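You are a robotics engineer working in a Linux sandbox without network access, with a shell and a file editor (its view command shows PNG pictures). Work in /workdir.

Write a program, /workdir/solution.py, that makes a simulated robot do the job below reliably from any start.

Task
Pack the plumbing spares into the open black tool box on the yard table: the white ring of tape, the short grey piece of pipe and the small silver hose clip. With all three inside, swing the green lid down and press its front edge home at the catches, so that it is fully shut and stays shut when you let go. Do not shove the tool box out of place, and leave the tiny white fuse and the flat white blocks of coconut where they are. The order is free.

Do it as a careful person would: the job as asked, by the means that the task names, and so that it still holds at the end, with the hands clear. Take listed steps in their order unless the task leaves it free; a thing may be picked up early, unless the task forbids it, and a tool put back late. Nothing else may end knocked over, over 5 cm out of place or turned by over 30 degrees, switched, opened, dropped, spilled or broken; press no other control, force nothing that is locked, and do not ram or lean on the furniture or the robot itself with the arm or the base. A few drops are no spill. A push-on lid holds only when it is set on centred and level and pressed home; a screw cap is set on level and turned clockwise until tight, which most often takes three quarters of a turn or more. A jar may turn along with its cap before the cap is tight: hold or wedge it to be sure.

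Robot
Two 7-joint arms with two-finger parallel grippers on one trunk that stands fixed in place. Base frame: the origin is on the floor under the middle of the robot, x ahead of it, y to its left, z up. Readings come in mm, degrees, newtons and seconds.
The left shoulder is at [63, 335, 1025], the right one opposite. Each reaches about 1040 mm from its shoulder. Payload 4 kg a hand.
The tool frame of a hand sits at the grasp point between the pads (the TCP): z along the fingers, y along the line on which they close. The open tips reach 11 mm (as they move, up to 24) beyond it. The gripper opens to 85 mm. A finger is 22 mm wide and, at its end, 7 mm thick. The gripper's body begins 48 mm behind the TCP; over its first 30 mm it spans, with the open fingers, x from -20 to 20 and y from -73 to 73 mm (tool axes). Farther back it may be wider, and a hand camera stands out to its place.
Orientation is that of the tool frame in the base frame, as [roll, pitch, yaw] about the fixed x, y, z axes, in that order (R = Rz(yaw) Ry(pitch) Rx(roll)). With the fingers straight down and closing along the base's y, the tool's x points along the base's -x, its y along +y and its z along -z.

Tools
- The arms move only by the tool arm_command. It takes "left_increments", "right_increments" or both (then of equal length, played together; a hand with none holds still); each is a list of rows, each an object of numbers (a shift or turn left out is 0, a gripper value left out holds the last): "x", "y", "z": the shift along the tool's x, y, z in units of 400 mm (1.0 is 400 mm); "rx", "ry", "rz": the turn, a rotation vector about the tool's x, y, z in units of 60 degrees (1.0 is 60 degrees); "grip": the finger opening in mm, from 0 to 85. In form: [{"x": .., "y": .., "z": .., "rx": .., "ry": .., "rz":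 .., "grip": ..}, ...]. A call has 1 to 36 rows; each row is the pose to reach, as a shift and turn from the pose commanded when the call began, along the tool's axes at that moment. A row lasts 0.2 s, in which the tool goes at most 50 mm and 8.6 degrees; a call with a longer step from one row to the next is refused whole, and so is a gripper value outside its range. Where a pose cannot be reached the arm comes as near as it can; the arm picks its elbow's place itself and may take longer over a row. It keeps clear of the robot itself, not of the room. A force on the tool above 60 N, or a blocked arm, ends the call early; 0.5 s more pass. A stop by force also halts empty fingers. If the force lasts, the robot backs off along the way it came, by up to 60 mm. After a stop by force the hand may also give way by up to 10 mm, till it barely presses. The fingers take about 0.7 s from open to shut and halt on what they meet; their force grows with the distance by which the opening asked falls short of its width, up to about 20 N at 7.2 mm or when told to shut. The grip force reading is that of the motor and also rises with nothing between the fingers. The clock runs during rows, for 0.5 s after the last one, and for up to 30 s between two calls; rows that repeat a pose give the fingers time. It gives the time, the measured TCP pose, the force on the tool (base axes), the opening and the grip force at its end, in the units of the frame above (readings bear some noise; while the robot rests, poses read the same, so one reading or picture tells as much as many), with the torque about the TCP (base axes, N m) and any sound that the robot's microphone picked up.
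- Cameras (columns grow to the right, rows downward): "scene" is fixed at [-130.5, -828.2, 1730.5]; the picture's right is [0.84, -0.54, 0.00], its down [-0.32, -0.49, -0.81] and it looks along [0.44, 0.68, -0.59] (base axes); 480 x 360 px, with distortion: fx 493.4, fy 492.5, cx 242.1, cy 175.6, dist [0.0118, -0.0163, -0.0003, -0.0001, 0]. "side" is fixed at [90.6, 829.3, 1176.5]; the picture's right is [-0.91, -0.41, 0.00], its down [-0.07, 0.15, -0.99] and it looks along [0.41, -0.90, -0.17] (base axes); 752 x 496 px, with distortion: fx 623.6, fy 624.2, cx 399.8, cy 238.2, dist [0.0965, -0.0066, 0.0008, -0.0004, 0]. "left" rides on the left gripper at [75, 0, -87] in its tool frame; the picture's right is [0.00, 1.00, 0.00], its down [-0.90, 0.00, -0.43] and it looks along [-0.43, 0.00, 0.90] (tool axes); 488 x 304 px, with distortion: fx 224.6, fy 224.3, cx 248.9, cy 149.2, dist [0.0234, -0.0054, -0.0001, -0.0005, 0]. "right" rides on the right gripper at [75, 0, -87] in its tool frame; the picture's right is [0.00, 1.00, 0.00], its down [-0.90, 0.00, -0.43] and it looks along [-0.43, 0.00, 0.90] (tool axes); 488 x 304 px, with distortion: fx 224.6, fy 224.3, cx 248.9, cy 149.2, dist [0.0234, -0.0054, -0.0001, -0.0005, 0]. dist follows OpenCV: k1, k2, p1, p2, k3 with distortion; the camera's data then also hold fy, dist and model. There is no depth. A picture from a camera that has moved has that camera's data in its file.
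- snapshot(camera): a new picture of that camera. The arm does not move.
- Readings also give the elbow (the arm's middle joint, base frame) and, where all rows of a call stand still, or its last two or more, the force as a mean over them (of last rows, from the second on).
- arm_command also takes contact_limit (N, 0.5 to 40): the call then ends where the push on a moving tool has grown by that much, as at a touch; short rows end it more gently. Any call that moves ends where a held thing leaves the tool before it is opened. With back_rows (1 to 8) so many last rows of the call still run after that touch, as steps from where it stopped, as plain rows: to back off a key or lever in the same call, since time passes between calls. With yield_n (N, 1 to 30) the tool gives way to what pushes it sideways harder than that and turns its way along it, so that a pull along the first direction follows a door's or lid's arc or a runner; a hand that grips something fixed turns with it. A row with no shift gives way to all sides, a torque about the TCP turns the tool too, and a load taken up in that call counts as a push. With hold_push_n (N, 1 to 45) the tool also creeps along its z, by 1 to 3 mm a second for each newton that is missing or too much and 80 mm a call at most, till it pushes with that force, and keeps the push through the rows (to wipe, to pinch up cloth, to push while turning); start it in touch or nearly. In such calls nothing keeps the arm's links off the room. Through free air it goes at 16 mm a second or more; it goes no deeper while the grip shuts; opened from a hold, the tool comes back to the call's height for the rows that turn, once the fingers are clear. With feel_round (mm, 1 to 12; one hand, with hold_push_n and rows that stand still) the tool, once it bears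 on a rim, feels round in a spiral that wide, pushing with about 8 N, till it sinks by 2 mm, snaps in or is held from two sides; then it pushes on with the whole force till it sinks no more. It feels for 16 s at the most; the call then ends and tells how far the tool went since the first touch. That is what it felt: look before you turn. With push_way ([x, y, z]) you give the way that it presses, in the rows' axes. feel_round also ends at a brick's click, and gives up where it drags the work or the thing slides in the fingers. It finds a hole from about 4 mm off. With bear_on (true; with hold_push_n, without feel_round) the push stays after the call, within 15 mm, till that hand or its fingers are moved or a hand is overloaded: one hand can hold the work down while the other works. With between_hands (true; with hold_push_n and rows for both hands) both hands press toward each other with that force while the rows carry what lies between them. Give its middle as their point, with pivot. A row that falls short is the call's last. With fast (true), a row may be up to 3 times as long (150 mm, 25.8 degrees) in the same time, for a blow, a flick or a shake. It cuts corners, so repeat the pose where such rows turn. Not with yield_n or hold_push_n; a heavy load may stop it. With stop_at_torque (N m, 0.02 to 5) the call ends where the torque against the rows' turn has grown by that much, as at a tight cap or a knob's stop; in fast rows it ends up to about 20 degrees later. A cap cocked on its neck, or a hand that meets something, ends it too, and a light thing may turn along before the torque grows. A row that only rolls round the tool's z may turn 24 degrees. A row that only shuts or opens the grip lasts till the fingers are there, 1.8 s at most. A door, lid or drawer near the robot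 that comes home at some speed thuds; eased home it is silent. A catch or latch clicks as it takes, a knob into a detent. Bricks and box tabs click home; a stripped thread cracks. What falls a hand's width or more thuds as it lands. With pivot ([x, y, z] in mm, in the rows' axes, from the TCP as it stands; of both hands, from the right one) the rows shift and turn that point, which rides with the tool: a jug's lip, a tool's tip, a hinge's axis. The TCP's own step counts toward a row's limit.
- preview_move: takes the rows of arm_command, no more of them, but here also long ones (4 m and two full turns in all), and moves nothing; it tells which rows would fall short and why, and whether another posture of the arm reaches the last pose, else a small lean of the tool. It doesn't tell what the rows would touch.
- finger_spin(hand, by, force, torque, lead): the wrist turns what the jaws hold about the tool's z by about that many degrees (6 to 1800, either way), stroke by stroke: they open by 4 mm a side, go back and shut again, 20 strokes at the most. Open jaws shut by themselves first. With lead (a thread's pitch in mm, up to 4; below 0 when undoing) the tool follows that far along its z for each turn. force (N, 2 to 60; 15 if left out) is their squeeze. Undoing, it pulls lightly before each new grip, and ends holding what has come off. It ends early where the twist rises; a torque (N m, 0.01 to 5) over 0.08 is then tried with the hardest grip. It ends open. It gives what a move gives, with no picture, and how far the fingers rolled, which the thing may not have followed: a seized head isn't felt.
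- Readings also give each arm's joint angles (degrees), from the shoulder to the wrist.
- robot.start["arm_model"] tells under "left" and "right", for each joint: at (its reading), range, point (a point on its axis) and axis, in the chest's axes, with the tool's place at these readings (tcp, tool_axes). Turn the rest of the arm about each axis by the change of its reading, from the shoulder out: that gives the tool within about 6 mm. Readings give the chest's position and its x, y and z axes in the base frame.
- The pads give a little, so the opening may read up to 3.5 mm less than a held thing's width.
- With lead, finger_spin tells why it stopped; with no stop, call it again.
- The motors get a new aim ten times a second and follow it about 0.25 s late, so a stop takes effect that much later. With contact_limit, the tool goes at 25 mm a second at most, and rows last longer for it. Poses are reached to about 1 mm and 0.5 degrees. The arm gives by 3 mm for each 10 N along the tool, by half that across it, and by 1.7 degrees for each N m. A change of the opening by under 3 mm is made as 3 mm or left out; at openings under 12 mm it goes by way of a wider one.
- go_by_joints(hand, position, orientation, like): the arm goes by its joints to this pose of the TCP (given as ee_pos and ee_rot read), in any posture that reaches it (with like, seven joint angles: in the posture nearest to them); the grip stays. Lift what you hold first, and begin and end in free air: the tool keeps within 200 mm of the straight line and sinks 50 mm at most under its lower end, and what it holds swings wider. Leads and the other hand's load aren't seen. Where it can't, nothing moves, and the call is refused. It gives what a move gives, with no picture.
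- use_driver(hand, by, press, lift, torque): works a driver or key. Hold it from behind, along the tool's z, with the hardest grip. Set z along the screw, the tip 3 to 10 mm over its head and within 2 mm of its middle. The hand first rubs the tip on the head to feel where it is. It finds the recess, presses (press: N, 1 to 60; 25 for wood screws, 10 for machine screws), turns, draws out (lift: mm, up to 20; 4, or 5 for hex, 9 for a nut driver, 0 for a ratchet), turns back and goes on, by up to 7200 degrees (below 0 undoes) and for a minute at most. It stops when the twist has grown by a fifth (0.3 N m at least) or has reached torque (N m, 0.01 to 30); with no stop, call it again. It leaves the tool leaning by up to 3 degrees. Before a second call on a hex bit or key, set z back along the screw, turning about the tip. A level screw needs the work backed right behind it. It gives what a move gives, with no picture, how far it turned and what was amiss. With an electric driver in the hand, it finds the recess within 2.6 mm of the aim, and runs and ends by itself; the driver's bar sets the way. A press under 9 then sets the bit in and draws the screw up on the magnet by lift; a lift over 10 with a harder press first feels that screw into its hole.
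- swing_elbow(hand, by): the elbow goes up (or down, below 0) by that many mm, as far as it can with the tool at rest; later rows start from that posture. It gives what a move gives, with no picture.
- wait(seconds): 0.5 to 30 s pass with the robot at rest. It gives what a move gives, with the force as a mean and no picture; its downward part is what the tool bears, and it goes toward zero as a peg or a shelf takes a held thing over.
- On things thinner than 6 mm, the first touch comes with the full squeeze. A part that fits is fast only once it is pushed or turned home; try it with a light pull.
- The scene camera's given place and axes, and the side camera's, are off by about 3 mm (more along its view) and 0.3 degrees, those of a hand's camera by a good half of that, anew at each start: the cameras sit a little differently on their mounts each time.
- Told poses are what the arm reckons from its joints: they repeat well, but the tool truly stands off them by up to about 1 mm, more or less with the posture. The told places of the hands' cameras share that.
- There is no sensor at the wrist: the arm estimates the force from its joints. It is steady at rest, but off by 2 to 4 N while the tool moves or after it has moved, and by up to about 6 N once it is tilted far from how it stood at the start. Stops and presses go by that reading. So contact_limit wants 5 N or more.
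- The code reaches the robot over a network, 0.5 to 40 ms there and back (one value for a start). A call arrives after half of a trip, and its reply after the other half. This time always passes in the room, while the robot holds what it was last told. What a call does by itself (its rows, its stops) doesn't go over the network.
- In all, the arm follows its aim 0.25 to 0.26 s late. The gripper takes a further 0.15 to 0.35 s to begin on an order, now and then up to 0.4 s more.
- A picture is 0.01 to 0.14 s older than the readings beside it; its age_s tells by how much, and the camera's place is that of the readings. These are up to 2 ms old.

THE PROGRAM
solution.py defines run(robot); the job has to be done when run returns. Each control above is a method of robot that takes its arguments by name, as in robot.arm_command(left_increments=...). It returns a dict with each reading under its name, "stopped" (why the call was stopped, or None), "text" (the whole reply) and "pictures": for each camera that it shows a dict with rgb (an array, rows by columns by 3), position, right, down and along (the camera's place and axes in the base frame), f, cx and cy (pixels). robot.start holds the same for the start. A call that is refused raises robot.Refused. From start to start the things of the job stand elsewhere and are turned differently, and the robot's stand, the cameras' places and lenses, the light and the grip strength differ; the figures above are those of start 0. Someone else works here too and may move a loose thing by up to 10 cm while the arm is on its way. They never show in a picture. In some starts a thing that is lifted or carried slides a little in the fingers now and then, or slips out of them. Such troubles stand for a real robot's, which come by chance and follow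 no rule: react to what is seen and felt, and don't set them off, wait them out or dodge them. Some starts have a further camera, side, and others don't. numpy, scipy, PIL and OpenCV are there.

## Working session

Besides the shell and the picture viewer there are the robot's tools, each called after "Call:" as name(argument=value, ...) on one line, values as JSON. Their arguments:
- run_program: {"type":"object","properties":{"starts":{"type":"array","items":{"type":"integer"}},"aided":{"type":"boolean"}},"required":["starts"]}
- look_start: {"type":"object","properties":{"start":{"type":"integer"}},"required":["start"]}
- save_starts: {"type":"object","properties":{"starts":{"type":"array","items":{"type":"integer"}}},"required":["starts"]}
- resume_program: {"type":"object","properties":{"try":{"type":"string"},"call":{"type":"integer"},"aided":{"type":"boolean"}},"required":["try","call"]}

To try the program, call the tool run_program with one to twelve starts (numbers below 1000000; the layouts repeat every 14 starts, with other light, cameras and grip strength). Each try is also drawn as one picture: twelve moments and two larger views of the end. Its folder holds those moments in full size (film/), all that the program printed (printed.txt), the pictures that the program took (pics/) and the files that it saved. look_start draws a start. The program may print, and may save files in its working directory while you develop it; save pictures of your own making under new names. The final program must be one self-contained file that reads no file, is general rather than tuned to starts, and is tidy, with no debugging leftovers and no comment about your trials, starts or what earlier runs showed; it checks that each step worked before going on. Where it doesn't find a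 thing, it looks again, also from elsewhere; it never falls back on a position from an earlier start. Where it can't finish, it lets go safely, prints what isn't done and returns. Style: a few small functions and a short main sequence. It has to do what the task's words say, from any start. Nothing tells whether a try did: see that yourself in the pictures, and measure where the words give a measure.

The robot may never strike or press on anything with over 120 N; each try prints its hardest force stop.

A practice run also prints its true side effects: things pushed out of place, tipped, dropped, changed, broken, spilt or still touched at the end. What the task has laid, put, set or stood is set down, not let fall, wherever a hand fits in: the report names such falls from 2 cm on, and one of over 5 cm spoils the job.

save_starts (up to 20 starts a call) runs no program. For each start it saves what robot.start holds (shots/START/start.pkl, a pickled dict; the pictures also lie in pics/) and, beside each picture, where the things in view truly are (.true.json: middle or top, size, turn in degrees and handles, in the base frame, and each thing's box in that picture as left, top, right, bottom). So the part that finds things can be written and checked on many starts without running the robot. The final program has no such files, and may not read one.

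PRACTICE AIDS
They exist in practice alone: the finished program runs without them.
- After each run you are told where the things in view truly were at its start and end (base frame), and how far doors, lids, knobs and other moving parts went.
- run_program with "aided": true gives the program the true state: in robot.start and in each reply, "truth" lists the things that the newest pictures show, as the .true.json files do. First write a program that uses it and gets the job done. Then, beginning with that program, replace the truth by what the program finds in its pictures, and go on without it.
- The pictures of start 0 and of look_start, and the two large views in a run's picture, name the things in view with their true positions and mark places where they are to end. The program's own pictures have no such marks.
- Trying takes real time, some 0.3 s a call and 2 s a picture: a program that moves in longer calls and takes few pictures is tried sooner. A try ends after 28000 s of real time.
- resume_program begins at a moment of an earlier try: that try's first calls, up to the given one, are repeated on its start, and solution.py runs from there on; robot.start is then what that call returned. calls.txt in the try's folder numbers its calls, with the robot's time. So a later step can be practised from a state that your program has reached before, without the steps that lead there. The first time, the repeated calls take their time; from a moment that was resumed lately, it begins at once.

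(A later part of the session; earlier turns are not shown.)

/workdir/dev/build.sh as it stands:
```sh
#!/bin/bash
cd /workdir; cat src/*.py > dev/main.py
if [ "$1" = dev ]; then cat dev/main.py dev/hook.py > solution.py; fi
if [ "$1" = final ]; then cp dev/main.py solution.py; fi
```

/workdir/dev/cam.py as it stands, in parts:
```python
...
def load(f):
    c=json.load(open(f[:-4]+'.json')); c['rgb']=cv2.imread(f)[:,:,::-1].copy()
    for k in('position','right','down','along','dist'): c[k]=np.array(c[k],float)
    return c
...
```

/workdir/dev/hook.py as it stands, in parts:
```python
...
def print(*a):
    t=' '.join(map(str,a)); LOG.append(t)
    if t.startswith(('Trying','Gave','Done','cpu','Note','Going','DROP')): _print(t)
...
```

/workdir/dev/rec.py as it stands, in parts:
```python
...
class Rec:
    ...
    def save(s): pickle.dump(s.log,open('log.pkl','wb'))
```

Call:
run_program(starts=[314,315,316,317,318,319,320])

```text
start 314: the program ran to its end; ended at 258 s after 142 calls; force stops 0; side effects: none; picture: runs/037_start314/film.png
truly, at the start (base frame, mm): tape roll middle [387.0, 59.0, 726.0], turned -70.0 degrees; tool box middle [645.0, 132.0, 781.0], turned -93.0 degrees; pipe socket middle [363.0, 141.0, 735.0], turned 87.0 degrees; hose clip middle [455.0, 90.0, 724.0], turned -151.0 degrees; tool box lid middle [819.0, 122.0, 937.0], turned to 105.0 degrees (shut 0.0, open 105.0)
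truly, at the end (base frame, mm): tape roll middle [673.0, 100.0, 730.0], turned -86.0 degrees; tool box middle [644.0, 131.0, 781.0], turned -93.0 degrees; pipe socket middle [627.0, 40.0, 739.0], turned 11.0 degrees; hose clip middle [653.0, 161.0, 728.0], turned 69.0 degrees; tool box lid middle [643.0, 131.0, 887.0], turned to -0.0 degrees (shut 0.0, open 105.0); grating roller middle [605.0, 500.0, 905.0], turned to 0.0 degrees (shut 0.0, open 360.0); coconut piece middle [480.0, 210.0, 728.0], turned -164.0 degrees; coconut piece middle [480.0, 280.0, 728.0], turned -173.0 degrees; coconut piece middle [400.0, 210.0, 728.0], turned 167.0 degrees; coconut piece middle [400.0, 280.0, 728.0], turned -167.0 degrees; cartridge fuse middle [370.0, 380.0, 725.0], turned -180.0 degrees; coconut bowl middle [588.0, 500.0, 768.0], turned -180.0 degrees
truly, parts that move: tool box lid turns from 0 (shut) to 105 (open) degrees: 105 at the start, -0 to 105 on the way, -0 at the end; grating roller turns from 0 (shut) to 360 (open) degrees: 0 at the start, 0 to 0 on the way, 0 at the end; grater switch turns from 0 (shut) to 50 (open) degrees: -0 at the start, -0 to -0 on the way, -0 at the end
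Done: all three spares are in the box, and its lid is latched.

start 315: the program ran to its end; ended at 345 s after 168 calls; force stops 0; side effects: none; picture: runs/037_start315/film.png
truly, at the start (base frame, mm): tape roll middle [337.0, 88.0, 726.0], turned 85.0 degrees; tool box middle [689.0, 130.0, 781.0], turned 94.0 degrees; pipe socket middle [515.0, 137.0, 735.0], turned 99.0 degrees; hose clip middle [477.0, -96.0, 724.0], turned -165.0 degrees; tool box lid middle [515.0, 119.0, 937.0], turned to 105.0 degrees (shut 0.0, open 105.0)
truly, at the end (base frame, mm): tape roll middle [690.0, 36.0, 730.0], turned 10.0 degrees; tool box middle [689.0, 128.0, 781.0], turned 93.0 degrees; pipe socket middle [695.0, 124.0, 739.0], turned -169.0 degrees; hose clip middle [748.0, 43.0, 728.0], turned -153.0 degrees; tool box lid middle [690.0, 128.0, 887.0], turned to -0.0 degrees (shut 0.0, open 105.0); coconut bowl middle [588.0, 450.0, 768.0], turned 180.0 degrees; coconut piece middle [480.0, 202.0, 728.0], turned -164.0 degrees; coconut piece middle [480.0, 272.0, 728.0], turned -173.0 degrees
truly, parts that move: tool box lid turns from 0 (shut) to 105 (open) degrees: 105 at the start, -0 to 105 on the way, -0 at the end; grater switch turns from 0 (shut) to 50 (open) degrees: -0 at the start, -0 to -0 on the way, -0 at the end
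Trying again: the hose clip is no longer under the fingers.
Done: all three spares are in the box, and its lid is latched.

start 316: the program ran to its end; ended at 353 s after 170 calls; force stops 0; side effects: none; picture: runs/037_start316/film.png
truly, at the start (base frame, mm): tape roll middle [408.0, -61.0, 726.0], turned 47.0 degrees; tool box middle [794.0, 5.0, 781.0], turned 100.0 degrees; pipe socket middle [594.0, -130.0, 735.0], turned 152.0 degrees; hose clip middle [412.0, -164.0, 724.0], turned 92.0 degrees; tool box lid middle [622.0, -25.0, 937.0], turned to 105.0 degrees (shut 0.0, open 105.0)
truly, at the end (base frame, mm): tape roll middle [806.0, -67.0, 730.0], turned -109.0 degrees; tool box middle [794.0, 3.0, 781.0], turned 99.0 degrees; pipe socket middle [852.0, -59.0, 737.0], turned -42.0 degrees; hose clip middle [799.0, -9.0, 728.0], turned 110.0 degrees; tool box lid middle [795.0, 3.0, 887.0], turned to -0.0 degrees (shut 0.0, open 105.0); coconut piece middle [561.0, 150.0, 728.0], turned -173.0 degrees; coconut piece middle [561.0, 80.0, 728.0], turned -164.0 degrees; coconut bowl middle [638.0, 400.0, 768.0], turned -180.0 degrees
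truly, parts that move: tool box lid turns from 0 (shut) to 105 (open) degrees: 105 at the start, -0 to 105 on the way, -0 at the end
Trying again: the pipe slipped out of the fingers.
Done: all three spares are in the box, and its lid is latched.

start 317: the program ran to its end; ended at 319 s after 168 calls; force stops 0; side effects: none; picture: runs/037_start317/film.png
truly, at the start (base frame, mm): tape roll middle [338.0, -59.0, 726.0], turned -151.0 degrees; tool box middle [757.0, 178.0, 781.0], turned 80.0 degrees; pipe socket middle [333.0, 21.0, 735.0], turned 111.0 degrees; hose clip middle [335.0, 99.0, 724.0], turned -21.0 degrees; tool box lid middle [586.0, 209.0, 937.0], turned to 105.0 degrees (shut 0.0, open 105.0); grating roller middle [605.0, 500.0, 905.0], turned to 0.0 degrees (shut 0.0, open 360.0); coconut piece middle [431.0, 250.0, 728.0], turned -167.0 degrees; cartridge fuse middle [401.0, 350.0, 725.0], turned 180.0 degrees
truly, at the end (base frame, mm): tape roll middle [746.0, 106.0, 730.0], turned 111.0 degrees; tool box middle [757.0, 176.0, 781.0], turned 79.0 degrees; pipe socket middle [785.0, 171.0, 739.0], turned -7.0 degrees; hose clip middle [802.0, 98.0, 728.0], turned -163.0 degrees; tool box lid middle [758.0, 176.0, 887.0], turned to -0.0 degrees (shut 0.0, open 105.0); grating roller middle [605.0, 500.0, 905.0], turned to 0.0 degrees (shut 0.0, open 360.0); coconut bowl middle [588.0, 500.0, 768.0], turned 180.0 degrees; coconut piece middle [511.0, 250.0, 728.0], turned -173.0 degrees; coconut piece middle [511.0, 180.0, 728.0], turned -164.0 degrees
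truly, parts that move: tool box lid turns from 0 (shut) to 105 (open) degrees: 105 at the start, -0 to 105 on the way, -0 at the end; grating roller turns from 0 (shut) to 360 (open) degrees: 0 at the start, 0 to 0 on the way, 0 at the end; grater switch turns from 0 (shut) to 50 (open) degrees: -0 at the start, -0 to -0 on the way, -0 at the end
Done: all three spares are in the box, and its lid is latched.

start 318: the program ran to its end; ended at 278 s after 143 calls; force stops 0; side effects: none; picture: runs/037_start318/film.png
truly, at the start (base frame, mm): tape roll middle [559.0, 46.0, 726.0], turned -23.0 degrees; tool box middle [720.0, 202.0, 781.0], turned -90.0 degrees; pipe socket middle [499.0, 13.0, 735.0], turned 84.0 degrees; hose clip middle [495.0, -39.0, 724.0], turned -17.0 degrees; tool box lid middle [895.0, 202.0, 937.0], turned to 105.0 degrees (shut 0.0, open 105.0); coconut piece middle [450.0, 252.0, 728.0], turned 167.0 degrees
truly, at the end (base frame, mm): tape roll middle [756.0, 106.0, 730.0], turned -20.0 degrees; tool box middle [719.0, 199.0, 781.0], turned -90.0 degrees; pipe socket middle [720.0, 173.0, 739.0], turned 3.0 degrees; hose clip middle [740.0, 222.0, 728.0], turned -123.0 degrees; tool box lid middle [718.0, 199.0, 887.0], turned to -0.0 degrees (shut 0.0, open 105.0); coconut piece middle [530.0, 322.0, 728.0], turned -173.0 degrees; coconut piece middle [530.0, 252.0, 728.0], turned -164.0 degrees; coconut piece middle [450.0, 322.0, 728.0], turned -167.0 degrees; coconut piece middle [450.0, 252.0, 728.0], turned 167.0 degrees; coconut bowl middle [638.0, 500.0, 768.0], turned 180.0 degrees; cartridge fuse middle [420.0, 422.0, 725.0], turned 180.0 degrees; grater switch middle [581.0, 645.0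, 806.0], turned to -0.0 degrees (shut 0.0, open 50.0)
truly, parts that move: tool box lid turns from 0 (shut) to 105 (open) degrees: 105 at the start, -0 to 105 on the way, -0 at the end; grater switch turns from 0 (shut) to 50 (open) degrees: -0 at the start, -0 to -0 on the way, -0 at the end
Done: all three spares are in the box, and its lid is latched.

start 319: the program ran to its end; ended at 280 s after 158 calls; force stops 0; side effects: none; picture: runs/037_start319/film.png
truly, at the start (base frame, mm): tape roll middle [438.0, -82.0, 726.0], turned 175.0 degrees; tool box middle [637.0, 64.0, 781.0], turned -103.0 degrees; pipe socket middle [374.0, -36.0, 735.0], turned 102.0 degrees; hose clip middle [383.0, 16.0, 724.0], turned -137.0 degrees; tool box lid middle [807.0, 25.0, 937.0], turned to 105.0 degrees (shut 0.0, open 105.0)
truly, at the end (base frame, mm): tape roll middle [655.0, 27.0, 730.0], turned 179.0 degrees; tool box middle [637.0, 64.0, 781.0], turned -103.0 degrees; pipe socket middle [616.0, 79.0, 739.0], turned 38.0 degrees; hose clip middle [613.0, -13.0, 728.0], turned 76.0 degrees; tool box lid middle [636.0, 64.0, 887.0], turned to -0.0 degrees (shut 0.0, open 105.0); coconut piece middle [419.0, 200.0, 728.0], turned -173.0 degrees; coconut piece middle [419.0, 130.0, 728.0], turned -164.0 degrees; coconut piece middle [339.0, 200.0, 728.0], turned -167.0 degrees; coconut piece middle [339.0, 130.0, 728.0], turned 167.0 degrees; coconut bowl middle [588.0, 450.0, 768.0], turned 180.0 degrees; cartridge fuse middle [309.0, 300.0, 725.0], turned 180.0 degrees
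truly, parts that move: tool box lid turns from 0 (shut) to 105 (open) degrees: 105 at the start, -0 to 105 on the way, -0 at the end; grater switch turns from 0 (shut) to 50 (open) degrees: -0 at the start, -0 to -0 on the way, -0 at the end
Trying again: the hose clip slipped out of the fingers.
Done: all three spares are in the box, and its lid is latched.

start 320: the program ran to its end; ended at 261 s after 143 calls; force stops 0; side effects: none; picture: runs/037_start320/film.png
truly, at the start (base frame, mm): tape roll middle [357.0, 164.0, 726.0], turned 40.0 degrees; tool box middle [684.0, 143.0, 781.0], turned -90.0 degrees; pipe socket middle [476.0, -3.0, 735.0], turned -156.0 degrees; hose clip middle [468.0, 131.0, 724.0], turned -52.0 degrees; tool box lid middle [859.0, 142.0, 937.0], turned to 105.0 degrees (shut 0.0, open 105.0)
truly, at the end (base frame, mm): tape roll middle [676.0, 101.0, 730.0], turned -33.0 degrees; tool box middle [683.0, 142.0, 781.0], turned -90.0 degrees; pipe socket middle [705.0, 151.0, 739.0], turned 87.0 degrees; hose clip middle [699.0, 36.0, 728.0], turned -102.0 degrees; tool box lid middle [682.0, 142.0, 887.0], turned to -0.0 degrees (shut 0.0, open 105.0); grating roller middle [605.0, 500.0, 905.0], turned to 0.0 degrees (shut 0.0, open 360.0); coconut piece middle [480.0, 238.0, 728.0], turned -164.0 degrees; coconut piece middle [480.0, 308.0, 728.0], turned -173.0 degrees; coconut piece middle [400.0, 238.0, 728.0], turned 167.0 degrees; coconut piece middle [400.0, 308.0, 728.0], turned -167.0 degrees; coconut bowl middle [588.0, 500.0, 768.0], turned -180.0 degrees; cartridge fuse middle [370.0, 408.0, 725.0], turned -180.0 degrees
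truly, parts that move: tool box lid turns from 0 (shut) to 105 (open) degrees: 105 at the start, -0 to 105 on the way, -0 at the end; grating roller turns from 0 (shut) to 360 (open) degrees: 0 at the start, 0 to 0 on the way, 0 at the end; grater switch turns from 0 (shut) to 50 (open) degrees: -0 at the start, -0 to -0 on the way, -0 at the end
Done: all three spares are in the box, and its lid is latched.
```

View /workdir/runs/037_start316/film.png

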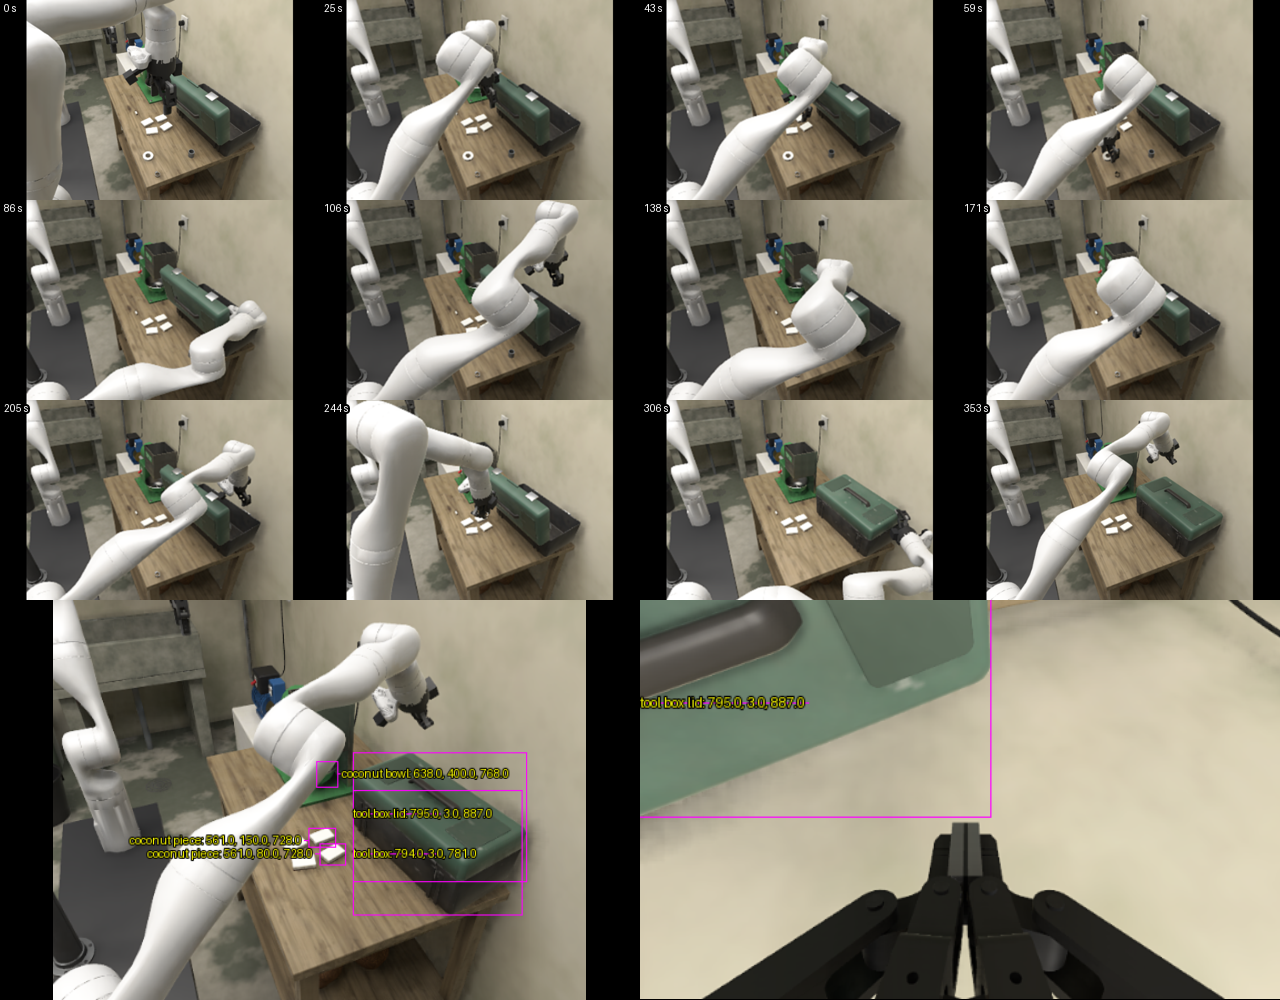

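Call:
run_program(starts=[321,322,323,324,325,326,327])

```text
start 321: the program ran to its end; ended at 289 s after 158 calls; force stops 0; side effects: none; picture: runs/038_start321/film.png
truly, at the start (base frame, mm): tape roll middle [409.0, -66.0, 726.0], turned 26.0 degrees; tool box middle [670.0, 193.0, 781.0], turned -90.0 degrees; pipe socket middle [505.0, 137.0, 735.0], turned 21.0 degrees; hose clip middle [454.0, 143.0, 724.0], turned -117.0 degrees; tool box lid middle [845.0, 193.0, 937.0], turned to 105.0 degrees (shut 0.0, open 105.0); coconut piece middle [400.0, 313.0, 728.0], turned -167.0 degrees; coconut piece middle [480.0, 313.0, 728.0], turned -173.0 degrees; cartridge fuse middle [370.0, 413.0, 725.0], turned 180.0 degrees
truly, at the end (base frame, mm): tape roll middle [661.0, 128.0, 730.0], turned -36.0 degrees; tool box middle [669.0, 190.0, 781.0], turned -90.0 degrees; pipe socket middle [665.0, 65.0, 739.0], turned 2.0 degrees; hose clip middle [665.0, 191.0, 728.0], turned -134.0 degrees; tool box lid middle [668.0, 190.0, 887.0], turned to -0.0 degrees (shut 0.0, open 105.0); coconut piece middle [480.0, 313.0, 728.0], turned -173.0 degrees; coconut piece middle [480.0, 243.0, 728.0], turned -164.0 degrees; coconut piece middle [400.0, 313.0, 728.0], turned -167.0 degrees; coconut piece middle [400.0, 243.0, 728.0], turned 167.0 degrees; coconut bowl middle [588.0, 500.0, 768.0], turned 180.0 degrees; cartridge fuse middle [370.0, 413.0, 725.0], turned 180.0 degrees; grater switch middle [531.0, 645.0, 806.0], turned to -0.0 degrees (shut 0.0, open 50.0)
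truly, parts that move: tool box lid turns from 0 (shut) to 105 (open) degrees: 105 at the start, -0 to 105 on the way, -0 at the end; grater switch turns from 0 (shut) to 50 (open) degrees: -0 at the start, -0 to -0 on the way, -0 at the end
Trying again: the tape is no longer under the fingers.
Done: all three spares are in the box, and its lid is latched.

start 322: the program ran to its end; ended at 286 s after 142 calls; force stops 0; side effects: none; picture: runs/038_start322/film.png
truly, at the start (base frame, mm): tape roll middle [324.0, -81.0, 726.0], turned -134.0 degrees; tool box middle [670.0, 20.0, 781.0], turned 91.0 degrees; pipe socket middle [456.0, 35.0, 735.0], turned -138.0 degrees; hose clip middle [459.0, -18.0, 724.0], turned -2.0 degrees; tool box lid middle [496.0, 17.0, 937.0], turned to 105.0 degrees (shut 0.0, open 105.0); coconut piece middle [400.0, 170.0, 728.0], turned -167.0 degrees; coconut piece middle [400.0, 100.0, 728.0], turned 167.0 degrees
truly, at the end (base frame, mm): tape roll middle [693.0, -21.0, 730.0], turned -173.0 degrees; tool box middle [670.0, 18.0, 781.0], turned 90.0 degrees; pipe socket middle [731.0, -77.0, 739.0], turned -128.0 degrees; hose clip middle [669.0, -87.0, 728.0], turned -55.0 degrees; tool box lid middle [671.0, 18.0, 887.0], turned to -0.0 degrees (shut 0.0, open 105.0); coconut piece middle [480.0, 100.0, 728.0], turned -164.0 degrees; coconut piece middle [480.0, 170.0, 728.0], turned -173.0 degrees
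truly, parts that move: tool box lid turns from 0 (shut) to 105 (open) degrees: 105 at the start, -0 to 105 on the way, -0 at the end; grating roller turns from 0 (shut) to 360 (open) degrees: 0 at the start, 0 to 0 on the way, 0 at the end
Done: all three spares are in the box, and its lid is latched.

start 323: the program ran to its end; ended at 278 s after 143 calls; force stops 0; side effects: none; picture: runs/038_start323/film.png
truly, at the start (base frame, mm): tape roll middle [461.0, -158.0, 726.0], turned -93.0 degrees; tool box middle [688.0, 30.0, 781.0], turned -90.0 degrees; pipe socket middle [553.0, -78.0, 735.0], turned -21.0 degrees; hose clip middle [389.0, -46.0, 724.0], turned 21.0 degrees; tool box lid middle [862.0, 30.0, 937.0], turned to 105.0 degrees (shut 0.0, open 105.0); coconut piece middle [418.0, 80.0, 728.0], turned 167.0 degrees; coconut piece middle [418.0, 150.0, 728.0], turned -167.0 degrees
truly, at the end (base frame, mm): tape roll middle [724.0, 8.0, 730.0], turned -75.0 degrees; tool box middle [687.0, 29.0, 781.0], turned -90.0 degrees; pipe socket middle [749.0, 70.0, 739.0], turned 4.0 degrees; hose clip middle [682.0, -31.0, 728.0], turned -116.0 degrees; tool box lid middle [686.0, 29.0, 887.0], turned to -0.0 degrees (shut 0.0, open 105.0); coconut piece middle [498.0, 150.0, 728.0], turned -173.0 degrees; coconut piece middle [498.0, 80.0, 728.0], turned -164.0 degrees; coconut piece middle [418.0, 150.0, 728.0], turned -167.0 degrees; coconut piece middle [418.0, 80.0, 728.0], turned 167.0 degrees; cartridge fuse middle [388.0, 250.0, 725.0], turned 180.0 degrees; coconut bowl middle [638.0, 400.0, 768.0], turned 180.0 degrees
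truly, parts that move: tool box lid turns from 0 (shut) to 105 (open) degrees: 105 at the start, -0 to 105 on the way, -0 at the end; grater switch turns from 0 (shut) to 50 (open) degrees: -0 at the start, -0 to -0 on the way, -0 at the end
Done: all three spares are in the box, and its lid is latched.

start 324: the program ran to its end; ended at 335 s after 159 calls; force stops 0; side effects: none; picture: runs/038_start324/film.png
truly, at the start (base frame, mm): tape roll middle [352.0, -26.0, 726.0], turned -103.0 degrees; tool box middle [658.0, 102.0, 781.0], turned 92.0 degrees; pipe socket middle [487.0, -21.0, 735.0], turned -169.0 degrees; hose clip middle [477.0, 83.0, 724.0], turned 69.0 degrees; tool box lid middle [484.0, 96.0, 937.0], turned to 105.0 degrees (shut 0.0, open 105.0)
truly, at the end (base frame, mm): tape roll middle [648.0, 87.0, 730.0], turned -167.0 degrees; tool box middle [654.0, 129.0, 781.0], turned 84.0 degrees; pipe socket middle [706.0, 63.0, 739.0], turned -155.0 degrees; hose clip middle [671.0, 2.0, 728.0], turned 43.0 degrees; tool box lid middle [655.0, 129.0, 887.0], turned to -0.0 degrees (shut 0.0, open 105.0); coconut piece middle [430.0, 209.0, 728.0], turned -164.0 degrees; coconut piece middle [430.0, 279.0, 728.0], turned -173.0 degrees; coconut bowl middle [538.0, 500.0, 768.0], turned 180.0 degrees
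truly, parts that move: tool box lid turns from 0 (shut) to 105 (open) degrees: 105 at the start, -0 to 105 on the way, -0 at the end
Trying again: the tape is no longer under the fingers.
Done: all three spares are in the box, and its lid is latched.

start 325: the program ran to its end; ended at 302 s after 145 calls; force stops 0; side effects: none; picture: runs/038_start325/film.png
truly, at the start (base frame, mm): tape roll middle [504.0, -54.0, 726.0], turned -162.0 degrees; tool box middle [746.0, 71.0, 781.0], turned 83.0 degrees; pipe socket middle [448.0, 34.0, 735.0], turned 4.0 degrees; hose clip middle [560.0, 72.0, 724.0], turned 129.0 degrees; tool box lid middle [573.0, 91.0, 937.0], turned to 105.0 degrees (shut 0.0, open 105.0); grating roller middle [605.0, 400.0, 905.0], turned to 0.0 degrees (shut 0.0, open 360.0); coconut piece middle [400.0, 216.0, 728.0], turned -167.0 degrees; coconut piece middle [480.0, 216.0, 728.0], turned -173.0 degrees; coconut piece middle [400.0, 146.0, 728.0], turned 167.0 degrees; cartridge fuse middle [370.0, 316.0, 725.0], turned 180.0 degrees
truly, at the end (base frame, mm): tape roll middle [728.0, -38.0, 730.0], turned 144.0 degrees; tool box middle [745.0, 70.0, 781.0], turned 83.0 degrees; pipe socket middle [791.0, -21.0, 739.0], turned 19.0 degrees; hose clip middle [729.0, 81.0, 728.0], turned -93.0 degrees; tool box lid middle [746.0, 70.0, 887.0], turned to -0.0 degrees (shut 0.0, open 105.0); coconut bowl middle [588.0, 400.0, 768.0], turned 180.0 degrees
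truly, parts that move: tool box lid turns from 0 (shut) to 105 (open) degrees: 105 at the start, -0 to 105 on the way, -0 at the end; grating roller turns from 0 (shut) to 360 (open) degrees: 0 at the start, 0 to 0 on the way, 0 at the end; grater switch turns from 0 (shut) to 50 (open) degrees: -0 at the start, -0 to -0 on the way, -0 at the end
Done: all three spares are in the box, and its lid is latched.

start 326: the program ran to its end; ended at 332 s after 148 calls; force stops 0; side effects: none; picture: runs/038_start326/film.png
truly, at the start (base frame, mm): tape roll middle [351.0, 28.0, 726.0], turned -178.0 degrees; tool box middle [679.0, 131.0, 781.0], turned 113.0 degrees; pipe socket middle [448.0, 96.0, 735.0], turned -19.0 degrees; hose clip middle [463.0, 5.0, 724.0], turned 18.0 degrees; tool box lid middle [519.0, 62.0, 937.0], turned to 105.0 degrees (shut 0.0, open 105.0)
truly, at the end (base frame, mm): tape roll middle [704.0, 70.0, 730.0], turned 77.0 degrees; tool box middle [679.0, 128.0, 781.0], turned 112.0 degrees; pipe socket middle [760.0, 72.0, 737.0], turned 160.0 degrees; hose clip middle [682.0, 134.0, 728.0], turned -73.0 degrees; tool box lid middle [679.0, 128.0, 887.0], turned to -0.0 degrees (shut 0.0, open 105.0); grating roller middle [605.0, 500.0, 905.0], turned to 0.0 degrees (shut 0.0, open 360.0); coconut bowl middle [588.0, 500.0, 768.0], turned 180.0 degrees; coconut piece middle [438.0, 250.0, 728.0], turned -173.0 degrees; coconut piece middle [438.0, 180.0, 728.0], turned -164.0 degrees
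truly, parts that move: tool box lid turns from 0 (shut) to 105 (open) degrees: 105 at the start, -0 to 105 on the way, -0 at the end; grating roller turns from 0 (shut) to 360 (open) degrees: 0 at the start, 0 to 0 on the way, 0 at the end; grater switch turns from 0 (shut) to 50 (open) degrees: -0 at the start, -0 to -0 on the way, -0 at the end
Done: all three spares are in the box, and its lid is latched.

start 327: the program ran to its end; ended at 275 s after 138 calls; force stops 0; side effects: none; picture: runs/038_start327/film.png
truly, at the start (base frame, mm): tape roll middle [299.0, -130.0, 726.0], turned -167.0 degrees; tool box middle [647.0, 17.0, 781.0], turned 74.0 degrees; pipe socket middle [427.0, -67.0, 735.0], turned 177.0 degrees; hose clip middle [426.0, 3.0, 724.0], turned 91.0 degrees; tool box lid middle [479.0, 65.0, 937.0], turned to 105.0 degrees (shut 0.0, open 105.0); coconut piece middle [312.0, 130.0, 728.0], turned 167.0 degrees; coconut piece middle [392.0, 130.0, 728.0], turned -164.0 degrees; coconut piece middle [312.0, 200.0, 728.0], turned -167.0 degrees; coconut piece middle [392.0, 200.0, 728.0], turned -173.0 degrees; grating roller middle [555.0, 450.0, 905.0], turned to 0.0 degrees (shut 0.0, open 360.0)
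truly, at the end (base frame, mm): tape roll middle [674.0, 22.0, 730.0], turned -174.0 degrees; tool box middle [647.0, 15.0, 781.0], turned 74.0 degrees; pipe socket middle [686.0, -48.0, 739.0], turned 180.0 degrees; hose clip middle [652.0, -110.0, 728.0], turned 33.0 degrees; tool box lid middle [648.0, 15.0, 887.0], turned to -0.0 degrees (shut 0.0, open 105.0); grating roller middle [555.0, 450.0, 905.0], turned to 0.0 degrees (shut 0.0, open 360.0)
truly, parts that move: tool box lid turns from 0 (shut) to 105 (open) degrees: 105 at the start, -0 to 105 on the way, -0 at the end; grating roller turns from 0 (shut) to 360 (open) degrees: 0 at the start, 0 to 0 on the way, 0 at the end
Done: all three spares are in the box, and its lid is latched.
```

View /workdir/runs/038_start324/film.png

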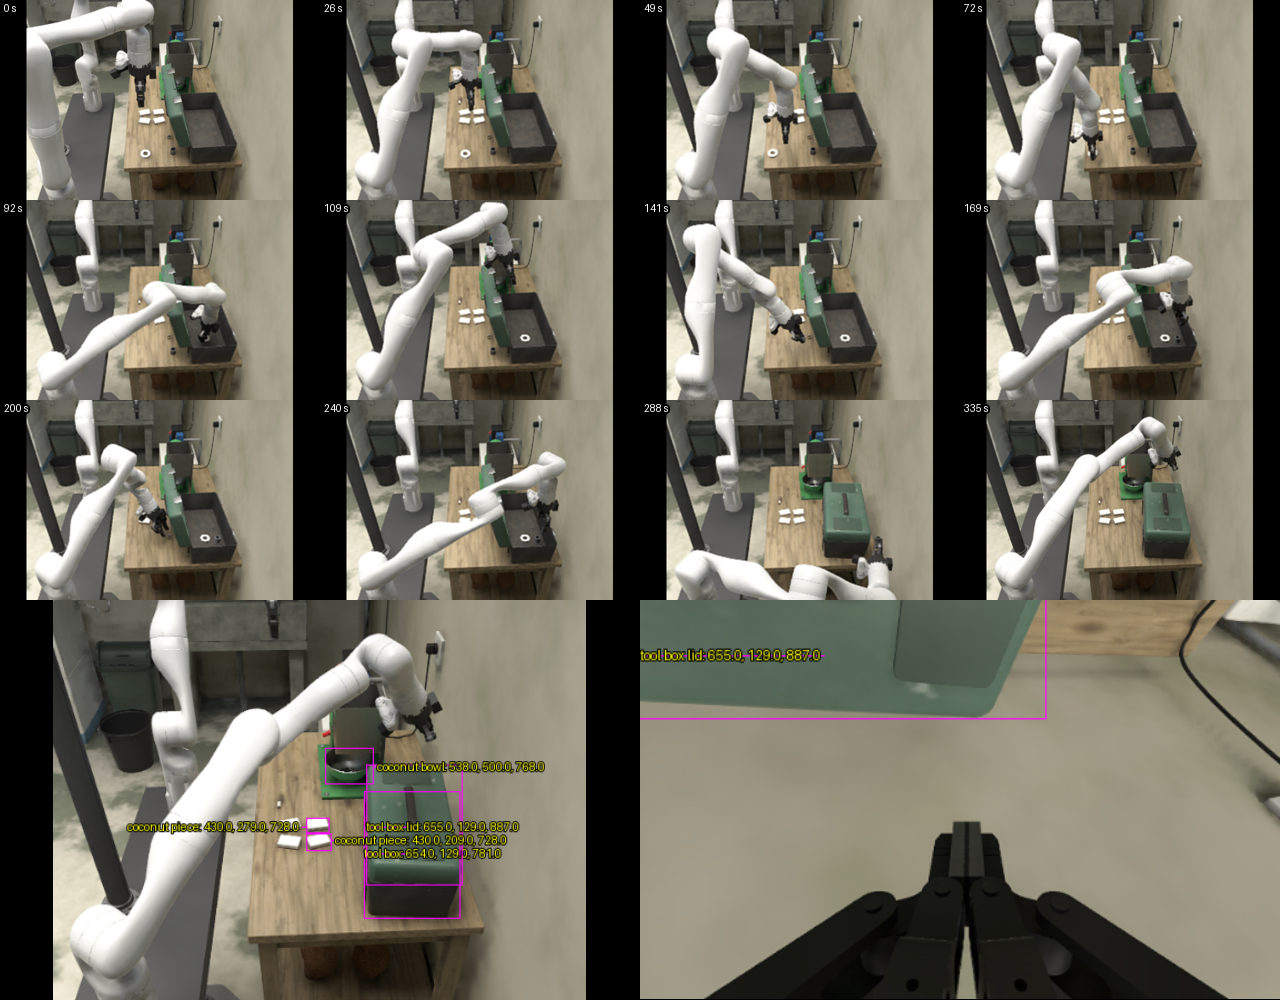

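```bash
cd /workdir/runs/038_start324; ls . pics film; cat calls.txt | awk '{printf "%s:%s:%s ", $1,$2,substr($4,1,5)} END{print ""}'; cat printed.txt
```

```text
.:
calls.txt
film
film.png
pics
printed.txt
solution.py

film:
00_0s.png
01_26s.png
02_49s.png
03_72s.png
04_92s.png
05_109s.png
06_141s.png
07_169s.png
08_200s.png
09_240s.png
10_288s.png
11_335s.png

pics:
000_left.json
000_left.png
000_right.json
000_right.png
000_scene.json
000_scene.png
000_side.json
000_side.png
007_right.json
007_right.png
013_right.json
013_right.png
019_right.json
019_right.png
026_right.json
026_right.png
029_right.json
029_right.png
038_right.json
038_right.png
045_right.json
045_right.png
048_right.json
048_right.png
073_right.json
073_right.png
079_right.json
079_right.png
086_right.json
086_right.png
089_right.json
089_right.png
113_right.json
113_right.png
119_right.json
119_right.png
126_right.json
126_right.png
129_right.json
129_right.png
151_right.json
151_right.png
161_right.json
161_right.png
174_right.json
174_right.png
1:3.7:go_by 2:10.0:go_by 3:11.4:go_by 4:12.8:go_by 5:14.4:go_by 6:14.5:snaps 7:17.1:go_by 8:18.4:go_by 9:20.1:go_by 10:21.4:go_by 11:21.4:snaps 12:25.8:go_by 13:26.9:go_by 14:27.9:go_by 15:28.9:go_by 16:28.9:snaps 17:33.1:arm_c 18:34.7:go_by 19:35.6:go_by 20:36.6:go_by 21:37.6:go_by 22:37.6:snaps 23:43.4:arm_c 24:43.4:snaps 25:45.0:arm_c 26:47.5:wait 27:49.1:go_by 28:50.0:go_by 29:50.9:go_by 30:51.8:go_by 31:52.9:arm_c 32:53.0:snaps 33:57.0:arm_c 34:58.5:go_by 35:59.4:go_by 36:60.4:go_by 37:61.3:go_by 38:61.3:snaps 39:66.3:arm_c 40:66.3:snaps 41:71.1:arm_c 42:71.8:arm_c 43:73.6:arm_c 44:75.5:arm_c 45:80.8:go_by 46:82.3:go_by 47:84.5:go_by 48:86.3:go_by 49:89.0:arm_c 50:92.5:arm_c 51:93.3:arm_c 52:94.5:arm_c 53:97.9:arm_c 54:99.8:go_by 55:100.9:go_by 56:102.1:go_by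 57:103.3:go_by 58:104.4:arm_c 59:104.4:snaps 60:109.0:go_by 61:110.8:go_by 62:112.4:go_by 63:114.1:go_by 64:114.1:snaps 65:122.4:arm_c 66:124.0:go_by 67:125.5:go_by 68:126.5:go_by 69:128.0:go_by 70:128.0:snaps 71:132.7:arm_c 72:132.7:snaps 73:137.2:arm_c 74:137.9:arm_c 75:139.0:arm_c 76:141.0:arm_c 77:146.4:go_by 78:148.2:go_by 79:149.6:go_by 80:151.7:go_by 81:153.6:go_by 82:156.5:arm_c 83:160.0:arm_c 84:160.9:arm_c 85:162.2:arm_c 86:165.4:arm_c 87:167.3:go_by 88:168.6:go_by 89:169.9:go_by 90:171.3:go_by 91:172.6:arm_c 92:172.6:snaps 93:176.8:go_by 94:178.4:go_by 95:180.5:go_by 96:182.0:go_by 97:182.1:snaps 98:189.6:arm_c 99:191.5:go_by 100:192.8:go_by 101:194.1:go_by 102:195.4:go_by 103:195.5:snaps 104:200.2:arm_c 105:200.3:snaps 106:205.6:arm_c 107:206.4:arm_c 108:207.5:arm_c 109:209.6:arm_c 110:215.8:go_by 111:217.4:go_by 112:218.9:go_by 113:220.5:go_by 114:223.4:arm_c 115:226.8:arm_c 116:227.5:arm_c 117:228.8:arm_c 118:232.1:arm_c 119:234.3:go_by 120:235.8:go_by 121:237.3:go_by 122:238.7:go_by 123:240.1:arm_c 124:240.1:snaps 125:245.7:arm_c 126:248.4:go_by 127:250.7:go_by 128:252.9:go_by 129:255.3:go_by 130:257.4:go_by 131:271.7:go_by 132:271.7:snaps 133:276.8:arm_c 134:284.1:arm_c 135:287.9:arm_c 136:293.5:go_by 137:296.1:go_by 138:297.8:go_by 139:299.6:go_by 140:301.4:go_by 141:303.1:go_by 142:304.2:arm_c 143:304.3:snaps 144:307.1:arm_c 145:308.8:go_by 146:309.8:go_by 147:310.6:go_by 148:311.5:go_by 149:313.6:arm_c 150:317.4:arm_c 151:319.9:arm_c 152:322.1:go_by 153:323.1:go_by 154:325.0:go_by 155:326.8:go_by 156:328.1:arm_c 157:332.4:arm_c 158:334.1:arm_c 159:335.4:arm_c 
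Trying again: the tape is no longer under the fingers.
Done: all three spares are in the box, and its lid is latched.
```

```bash
cd /workdir; python3 - <<'E'
from PIL import Image
import json
ims=[Image.open(f'runs/038_start324/pics/{n}_right.png') for n in ('151','161','174')]
for n in ('151','161','174'): print(json.load(open(f'runs/038_start324/pics/{n}_right.json')))
f=[Image.open(f'runs/038_start324/film/{n}.png') for n in ('09_240s','10_288s')]
W=Image.new('RGB',(488*3,304+f[0].height))
for i,m in enumerate(ims): W.paste(m,(488*i,0))
for i,m in enumerate(f): W.paste(m,(m.width*i,304))
W.save('view/s324.png')
E
bash dev/build.sh dev
```

```text
{'position': [622.1, -29.7, 1005.6], 'right': [0.0183, 0.9995, 0.0233], 'down': [0.8887, -0.027, 0.4578], 'along': [0.4583, 0.0123, -0.8888], 'f': 224.6, 'cx': 248.9, 'cy': 149.2, 'fy': 224.3, 'dist': [0.0234, -0.0054, -0.0001, -0.0005, 0], 'model': 'radial', 'age_s': 0.047}
{'position': [566.0, -217.8, 910.0], 'right': [-0.895, -0.3053, -0.3252], 'down': [-0.0502, -0.6554, 0.7536], 'along': [-0.4432, 0.6908, 0.5713], 'f': 224.6, 'cx': 248.9, 'cy': 149.2, 'fy': 224.3, 'dist': [0.0234, -0.0054, -0.0001, -0.0005, 0], 'model': 'radial', 'age_s': 0.05}
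{'position': [537.8, 37.9, 1138.9], 'right': [0.0198, 0.9879, 0.1538], 'down': [0.8748, -0.0916, 0.4757], 'along': [0.4841, 0.1252, -0.866], 'f': 224.6, 'cx': 248.9, 'cy': 149.2, 'fy': 224.3, 'dist': [0.0234, -0.0054, -0.0001, -0.0005, 0], 'model': 'radial', 'age_s': 0.053}
```

View /workdir/view/s324.png

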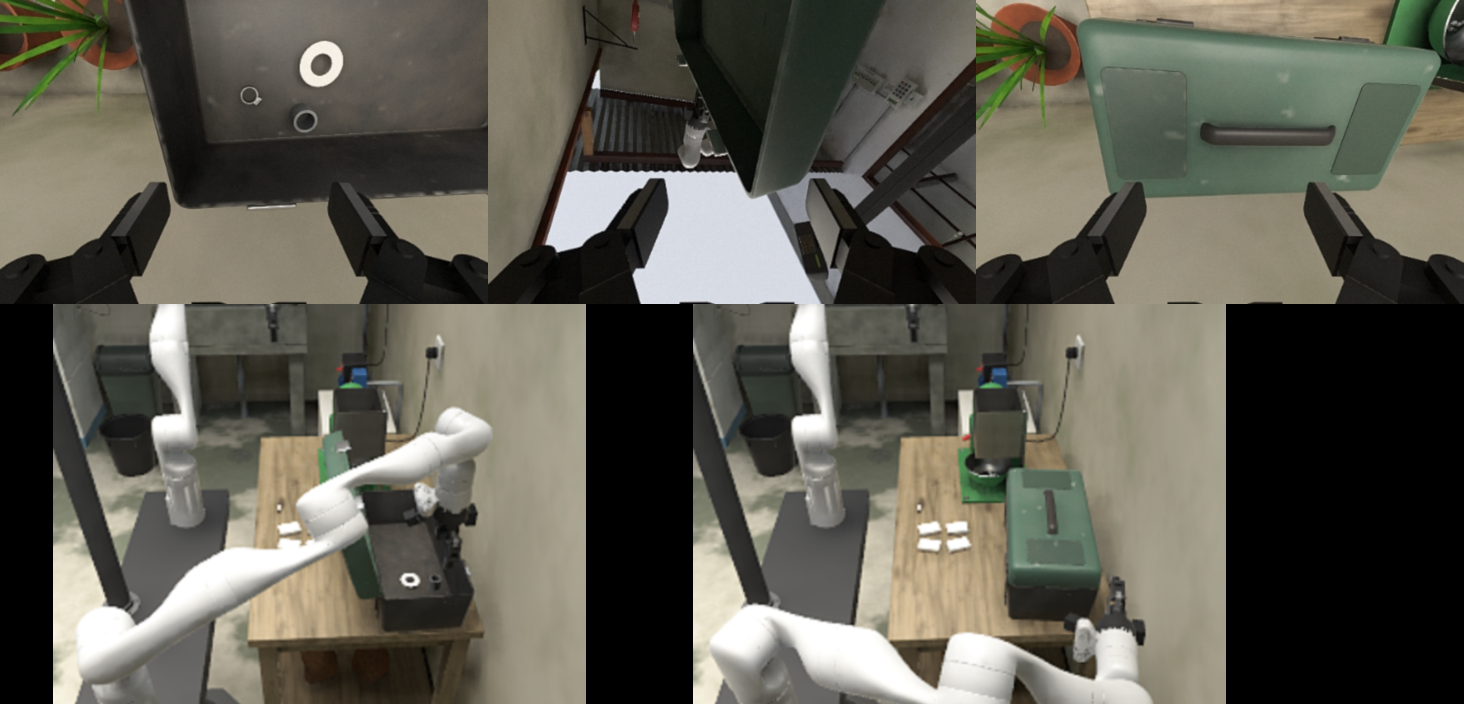

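Call:
run_program(starts=[324], aided=true)

```text
start 324: the program ran to its end; ended at 307 s after 144 calls; force stops 0; side effects: none; picture: runs/039_start324/film.png
truly, at the start (base frame, mm): tape roll middle [352.0, -26.0, 726.0], turned -103.0 degrees; tool box middle [658.0, 102.0, 781.0], turned 92.0 degrees; pipe socket middle [487.0, -21.0, 735.0], turned -169.0 degrees; hose clip middle [477.0, 83.0, 724.0], turned 69.0 degrees; tool box lid middle [484.0, 96.0, 937.0], turned to 105.0 degrees (shut 0.0, open 105.0)
truly, at the end (base frame, mm): tape roll middle [687.0, 49.0, 730.0], turned -122.0 degrees; tool box middle [658.0, 101.0, 781.0], turned 92.0 degrees; pipe socket middle [667.0, 109.0, 739.0], turned -85.0 degrees; hose clip middle [713.0, -10.0, 728.0], turned 84.0 degrees; tool box lid middle [659.0, 101.0, 887.0], turned to -0.0 degrees (shut 0.0, open 105.0); coconut piece middle [430.0, 209.0, 728.0], turned -164.0 degrees; coconut piece middle [430.0, 279.0, 728.0], turned -173.0 degrees; coconut bowl middle [538.0, 500.0, 768.0], turned 180.0 degrees
truly, parts that move: tool box lid turns from 0 (shut) to 105 (open) degrees: 105 at the start, -0 to 105 on the way, -0 at the end
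Done: all three spares are in the box, and its lid is latched.
cpu 55 s, robot 307 s
```

```bash
cd /workdir; cat > solution.py <<'E'
import numpy as np
def run(robot):
    s=robot.start
    print({k:v for k,v in s.items() if k.startswith('right') or k in('time','stopped','heard')})
    print(s['text'][:1200])
    r=robot.snapshot(camera='scene')
    for t in r.get('truth',[]):
        if 'tool box' in t['name']: print(t['name'],t['centre'],t.get('yaw'),t.get('now'))
E
```

```text
(no output)
```

Call:
resume_program(try="038_start324", call=131, aided=true)

```text
start 324: the program ran to its end; ended at 272 s after 1 calls; force stops 0; side effects: none; picture: runs/040_start324/film.png
truly, at the start (base frame, mm): tape roll middle [352.0, -26.0, 726.0], turned -103.0 degrees; tool box middle [658.0, 102.0, 781.0], turned 92.0 degrees; pipe socket middle [487.0, -21.0, 735.0], turned -169.0 degrees; hose clip middle [477.0, 83.0, 724.0], turned 69.0 degrees; tool box lid middle [484.0, 96.0, 937.0], turned to 105.0 degrees (shut 0.0, open 105.0)
truly, at the end (base frame, mm): tape roll middle [635.0, 27.0, 730.0], turned -163.0 degrees; tool box middle [639.0, 70.0, 781.0], turned 88.0 degrees; pipe socket middle [694.0, 7.0, 739.0], turned -150.0 degrees; hose clip middle [664.0, -55.0, 728.0], turned 47.0 degrees; tool box lid middle [464.0, 76.0, 937.0], turned to 105.0 degrees (shut 0.0, open 105.0)
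truly, parts that move: tool box lid turns from 0 (shut) to 105 (open) degrees: 105 at the start, 105 to 105 on the way, 105 at the end
{'stopped': None, 'time': 271.7, 'right_ee_pos': [514.9, -160.0, 995.7], 'right_ee_rot': [-59.3, 67.8, 51.4], 'right_ft_force': [-2.4, 3.5, 2.6], 'right_moment': [0.08, 0.5, -0.19], 'right_gripper_width': 76.0, 'right_grip_force': 0.1, 'right_joint angles': [159.3, -68.7, 165.6, 74.8, 121.0, -111.8, 160.0], 'right_elbow': [432.9, -452.0, 1179.0]}
time: 271.7
left_ee_pos: [330.1, 479.9, 1229.9]
left_ee_rot: [180.0, 0.2, 180.0]
left_ft_force: [-2.1, 0.2, 0.2]
left_moment: [-0.01, -0.35, 0.09]
left_gripper_width: 85.2
left_grip_force: 0.0
left_joint angles: [86.5, -30.0, 64.4, 73.0, 30.5, 117.1, 169.7]
left_elbow: [57.0, 535.1, 1392.1]
right_ee_pos: [514.9, -160.0, 995.7]
right_ee_rot: [-59.3, 67.8, 51.4]
right_ft_force: [-2.4, 3.5, 2.6]
right_moment: [0.08, 0.5, -0.19]
right_gripper_width: 76.0
right_grip_force: 0.1
right_joint angles: [159.3, -68.7, 165.6, 74.8, 121.0, -111.8, 160.0]
right_elbow: [432.9, -452.0, 1179.0]
chest position: [0.1, -0.1, 1024.9]
chest axes: [[1.0, 0.0, 0.0], [0.0, 1.0, 0.0], [0.0, 0.0, 1.0]]
tool box [639.0, 70.0, 781.0] 88.0 None
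tool box lid [464.0, 76.0, 937.0] None 105.0
```

Call:
resume_program(try="038_start324", call=130, aided=true)

```text
start 324: the program ran to its end; ended at 257 s after 1 calls; force stops 0; side effects: none; picture: runs/041_start324/film.png
truly, at the start (base frame, mm): tape roll middle [352.0, -26.0, 726.0], turned -103.0 degrees; tool box middle [658.0, 102.0, 781.0], turned 92.0 degrees; pipe socket middle [487.0, -21.0, 735.0], turned -169.0 degrees; hose clip middle [477.0, 83.0, 724.0], turned 69.0 degrees; tool box lid middle [484.0, 96.0, 937.0], turned to 105.0 degrees (shut 0.0, open 105.0)
truly, at the end (base frame, mm): tape roll middle [657.0, 58.0, 730.0], turned -159.0 degrees; tool box middle [658.0, 102.0, 781.0], turned 92.0 degrees; pipe socket middle [718.0, 42.0, 739.0], turned -147.0 degrees; hose clip middle [692.0, -22.0, 728.0], turned 51.0 degrees; tool box lid middle [484.0, 96.0, 937.0], turned to 105.0 degrees (shut 0.0, open 105.0); coconut piece middle [430.0, 209.0, 728.0], turned -164.0 degrees
truly, parts that move: tool box lid turns from 0 (shut) to 105 (open) degrees: 105 at the start, 105 to 105 on the way, 105 at the end
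{'stopped': None, 'time': 257.4, 'right_ee_pos': [530.2, -128.9, 977.3], 'right_ee_rot': [-94.3, 35.7, 24.5], 'right_ft_force': [2.9, 2.0, 1.8], 'right_moment': [-0.11, 0.5, 0.52], 'right_gripper_width': 76.0, 'right_grip_force': 0.1, 'right_joint angles': [-23.9, 71.5, -39.2, 66.0, -37.4, 94.4, -2.4], 'right_elbow': [420.9, -497.0, 1162.0]}
time: 257.4
left_ee_pos: [330.1, 479.9, 1229.9]
left_ee_rot: [180.0, 0.2, 180.0]
left_ft_force: [-0.8, -0.3, 0.4]
left_moment: [0.03, -0.27, 0.08]
left_gripper_width: 85.2
left_grip_force: 0.0
left_joint angles: [86.6, -30.0, 64.5, 73.0, 30.5, 117.1, 169.7]
left_elbow: [57.0, 535.1, 1392.1]
right_ee_pos: [530.2, -128.9, 977.3]
right_ee_rot: [-94.3, 35.7, 24.5]
right_ft_force: [2.9, 2.0, 1.8]
right_moment: [-0.11, 0.5, 0.52]
right_gripper_width: 76.0
right_grip_force: 0.1
right_joint angles: [-23.9, 71.5, -39.2, 66.0, -37.4, 94.4, -2.4]
right_elbow: [420.9, -497.0, 1162.0]
chest position: [0.1, -0.1, 1024.9]
chest axes: [[1.0, 0.0, 0.0], [0.0, 1.0, 0.0], [0.0, 0.0, 1.0]]
tool box [658.0, 102.0, 781.0] 92.0 None
tool box lid [484.0, 96.0, 937.0] None 105.0
```

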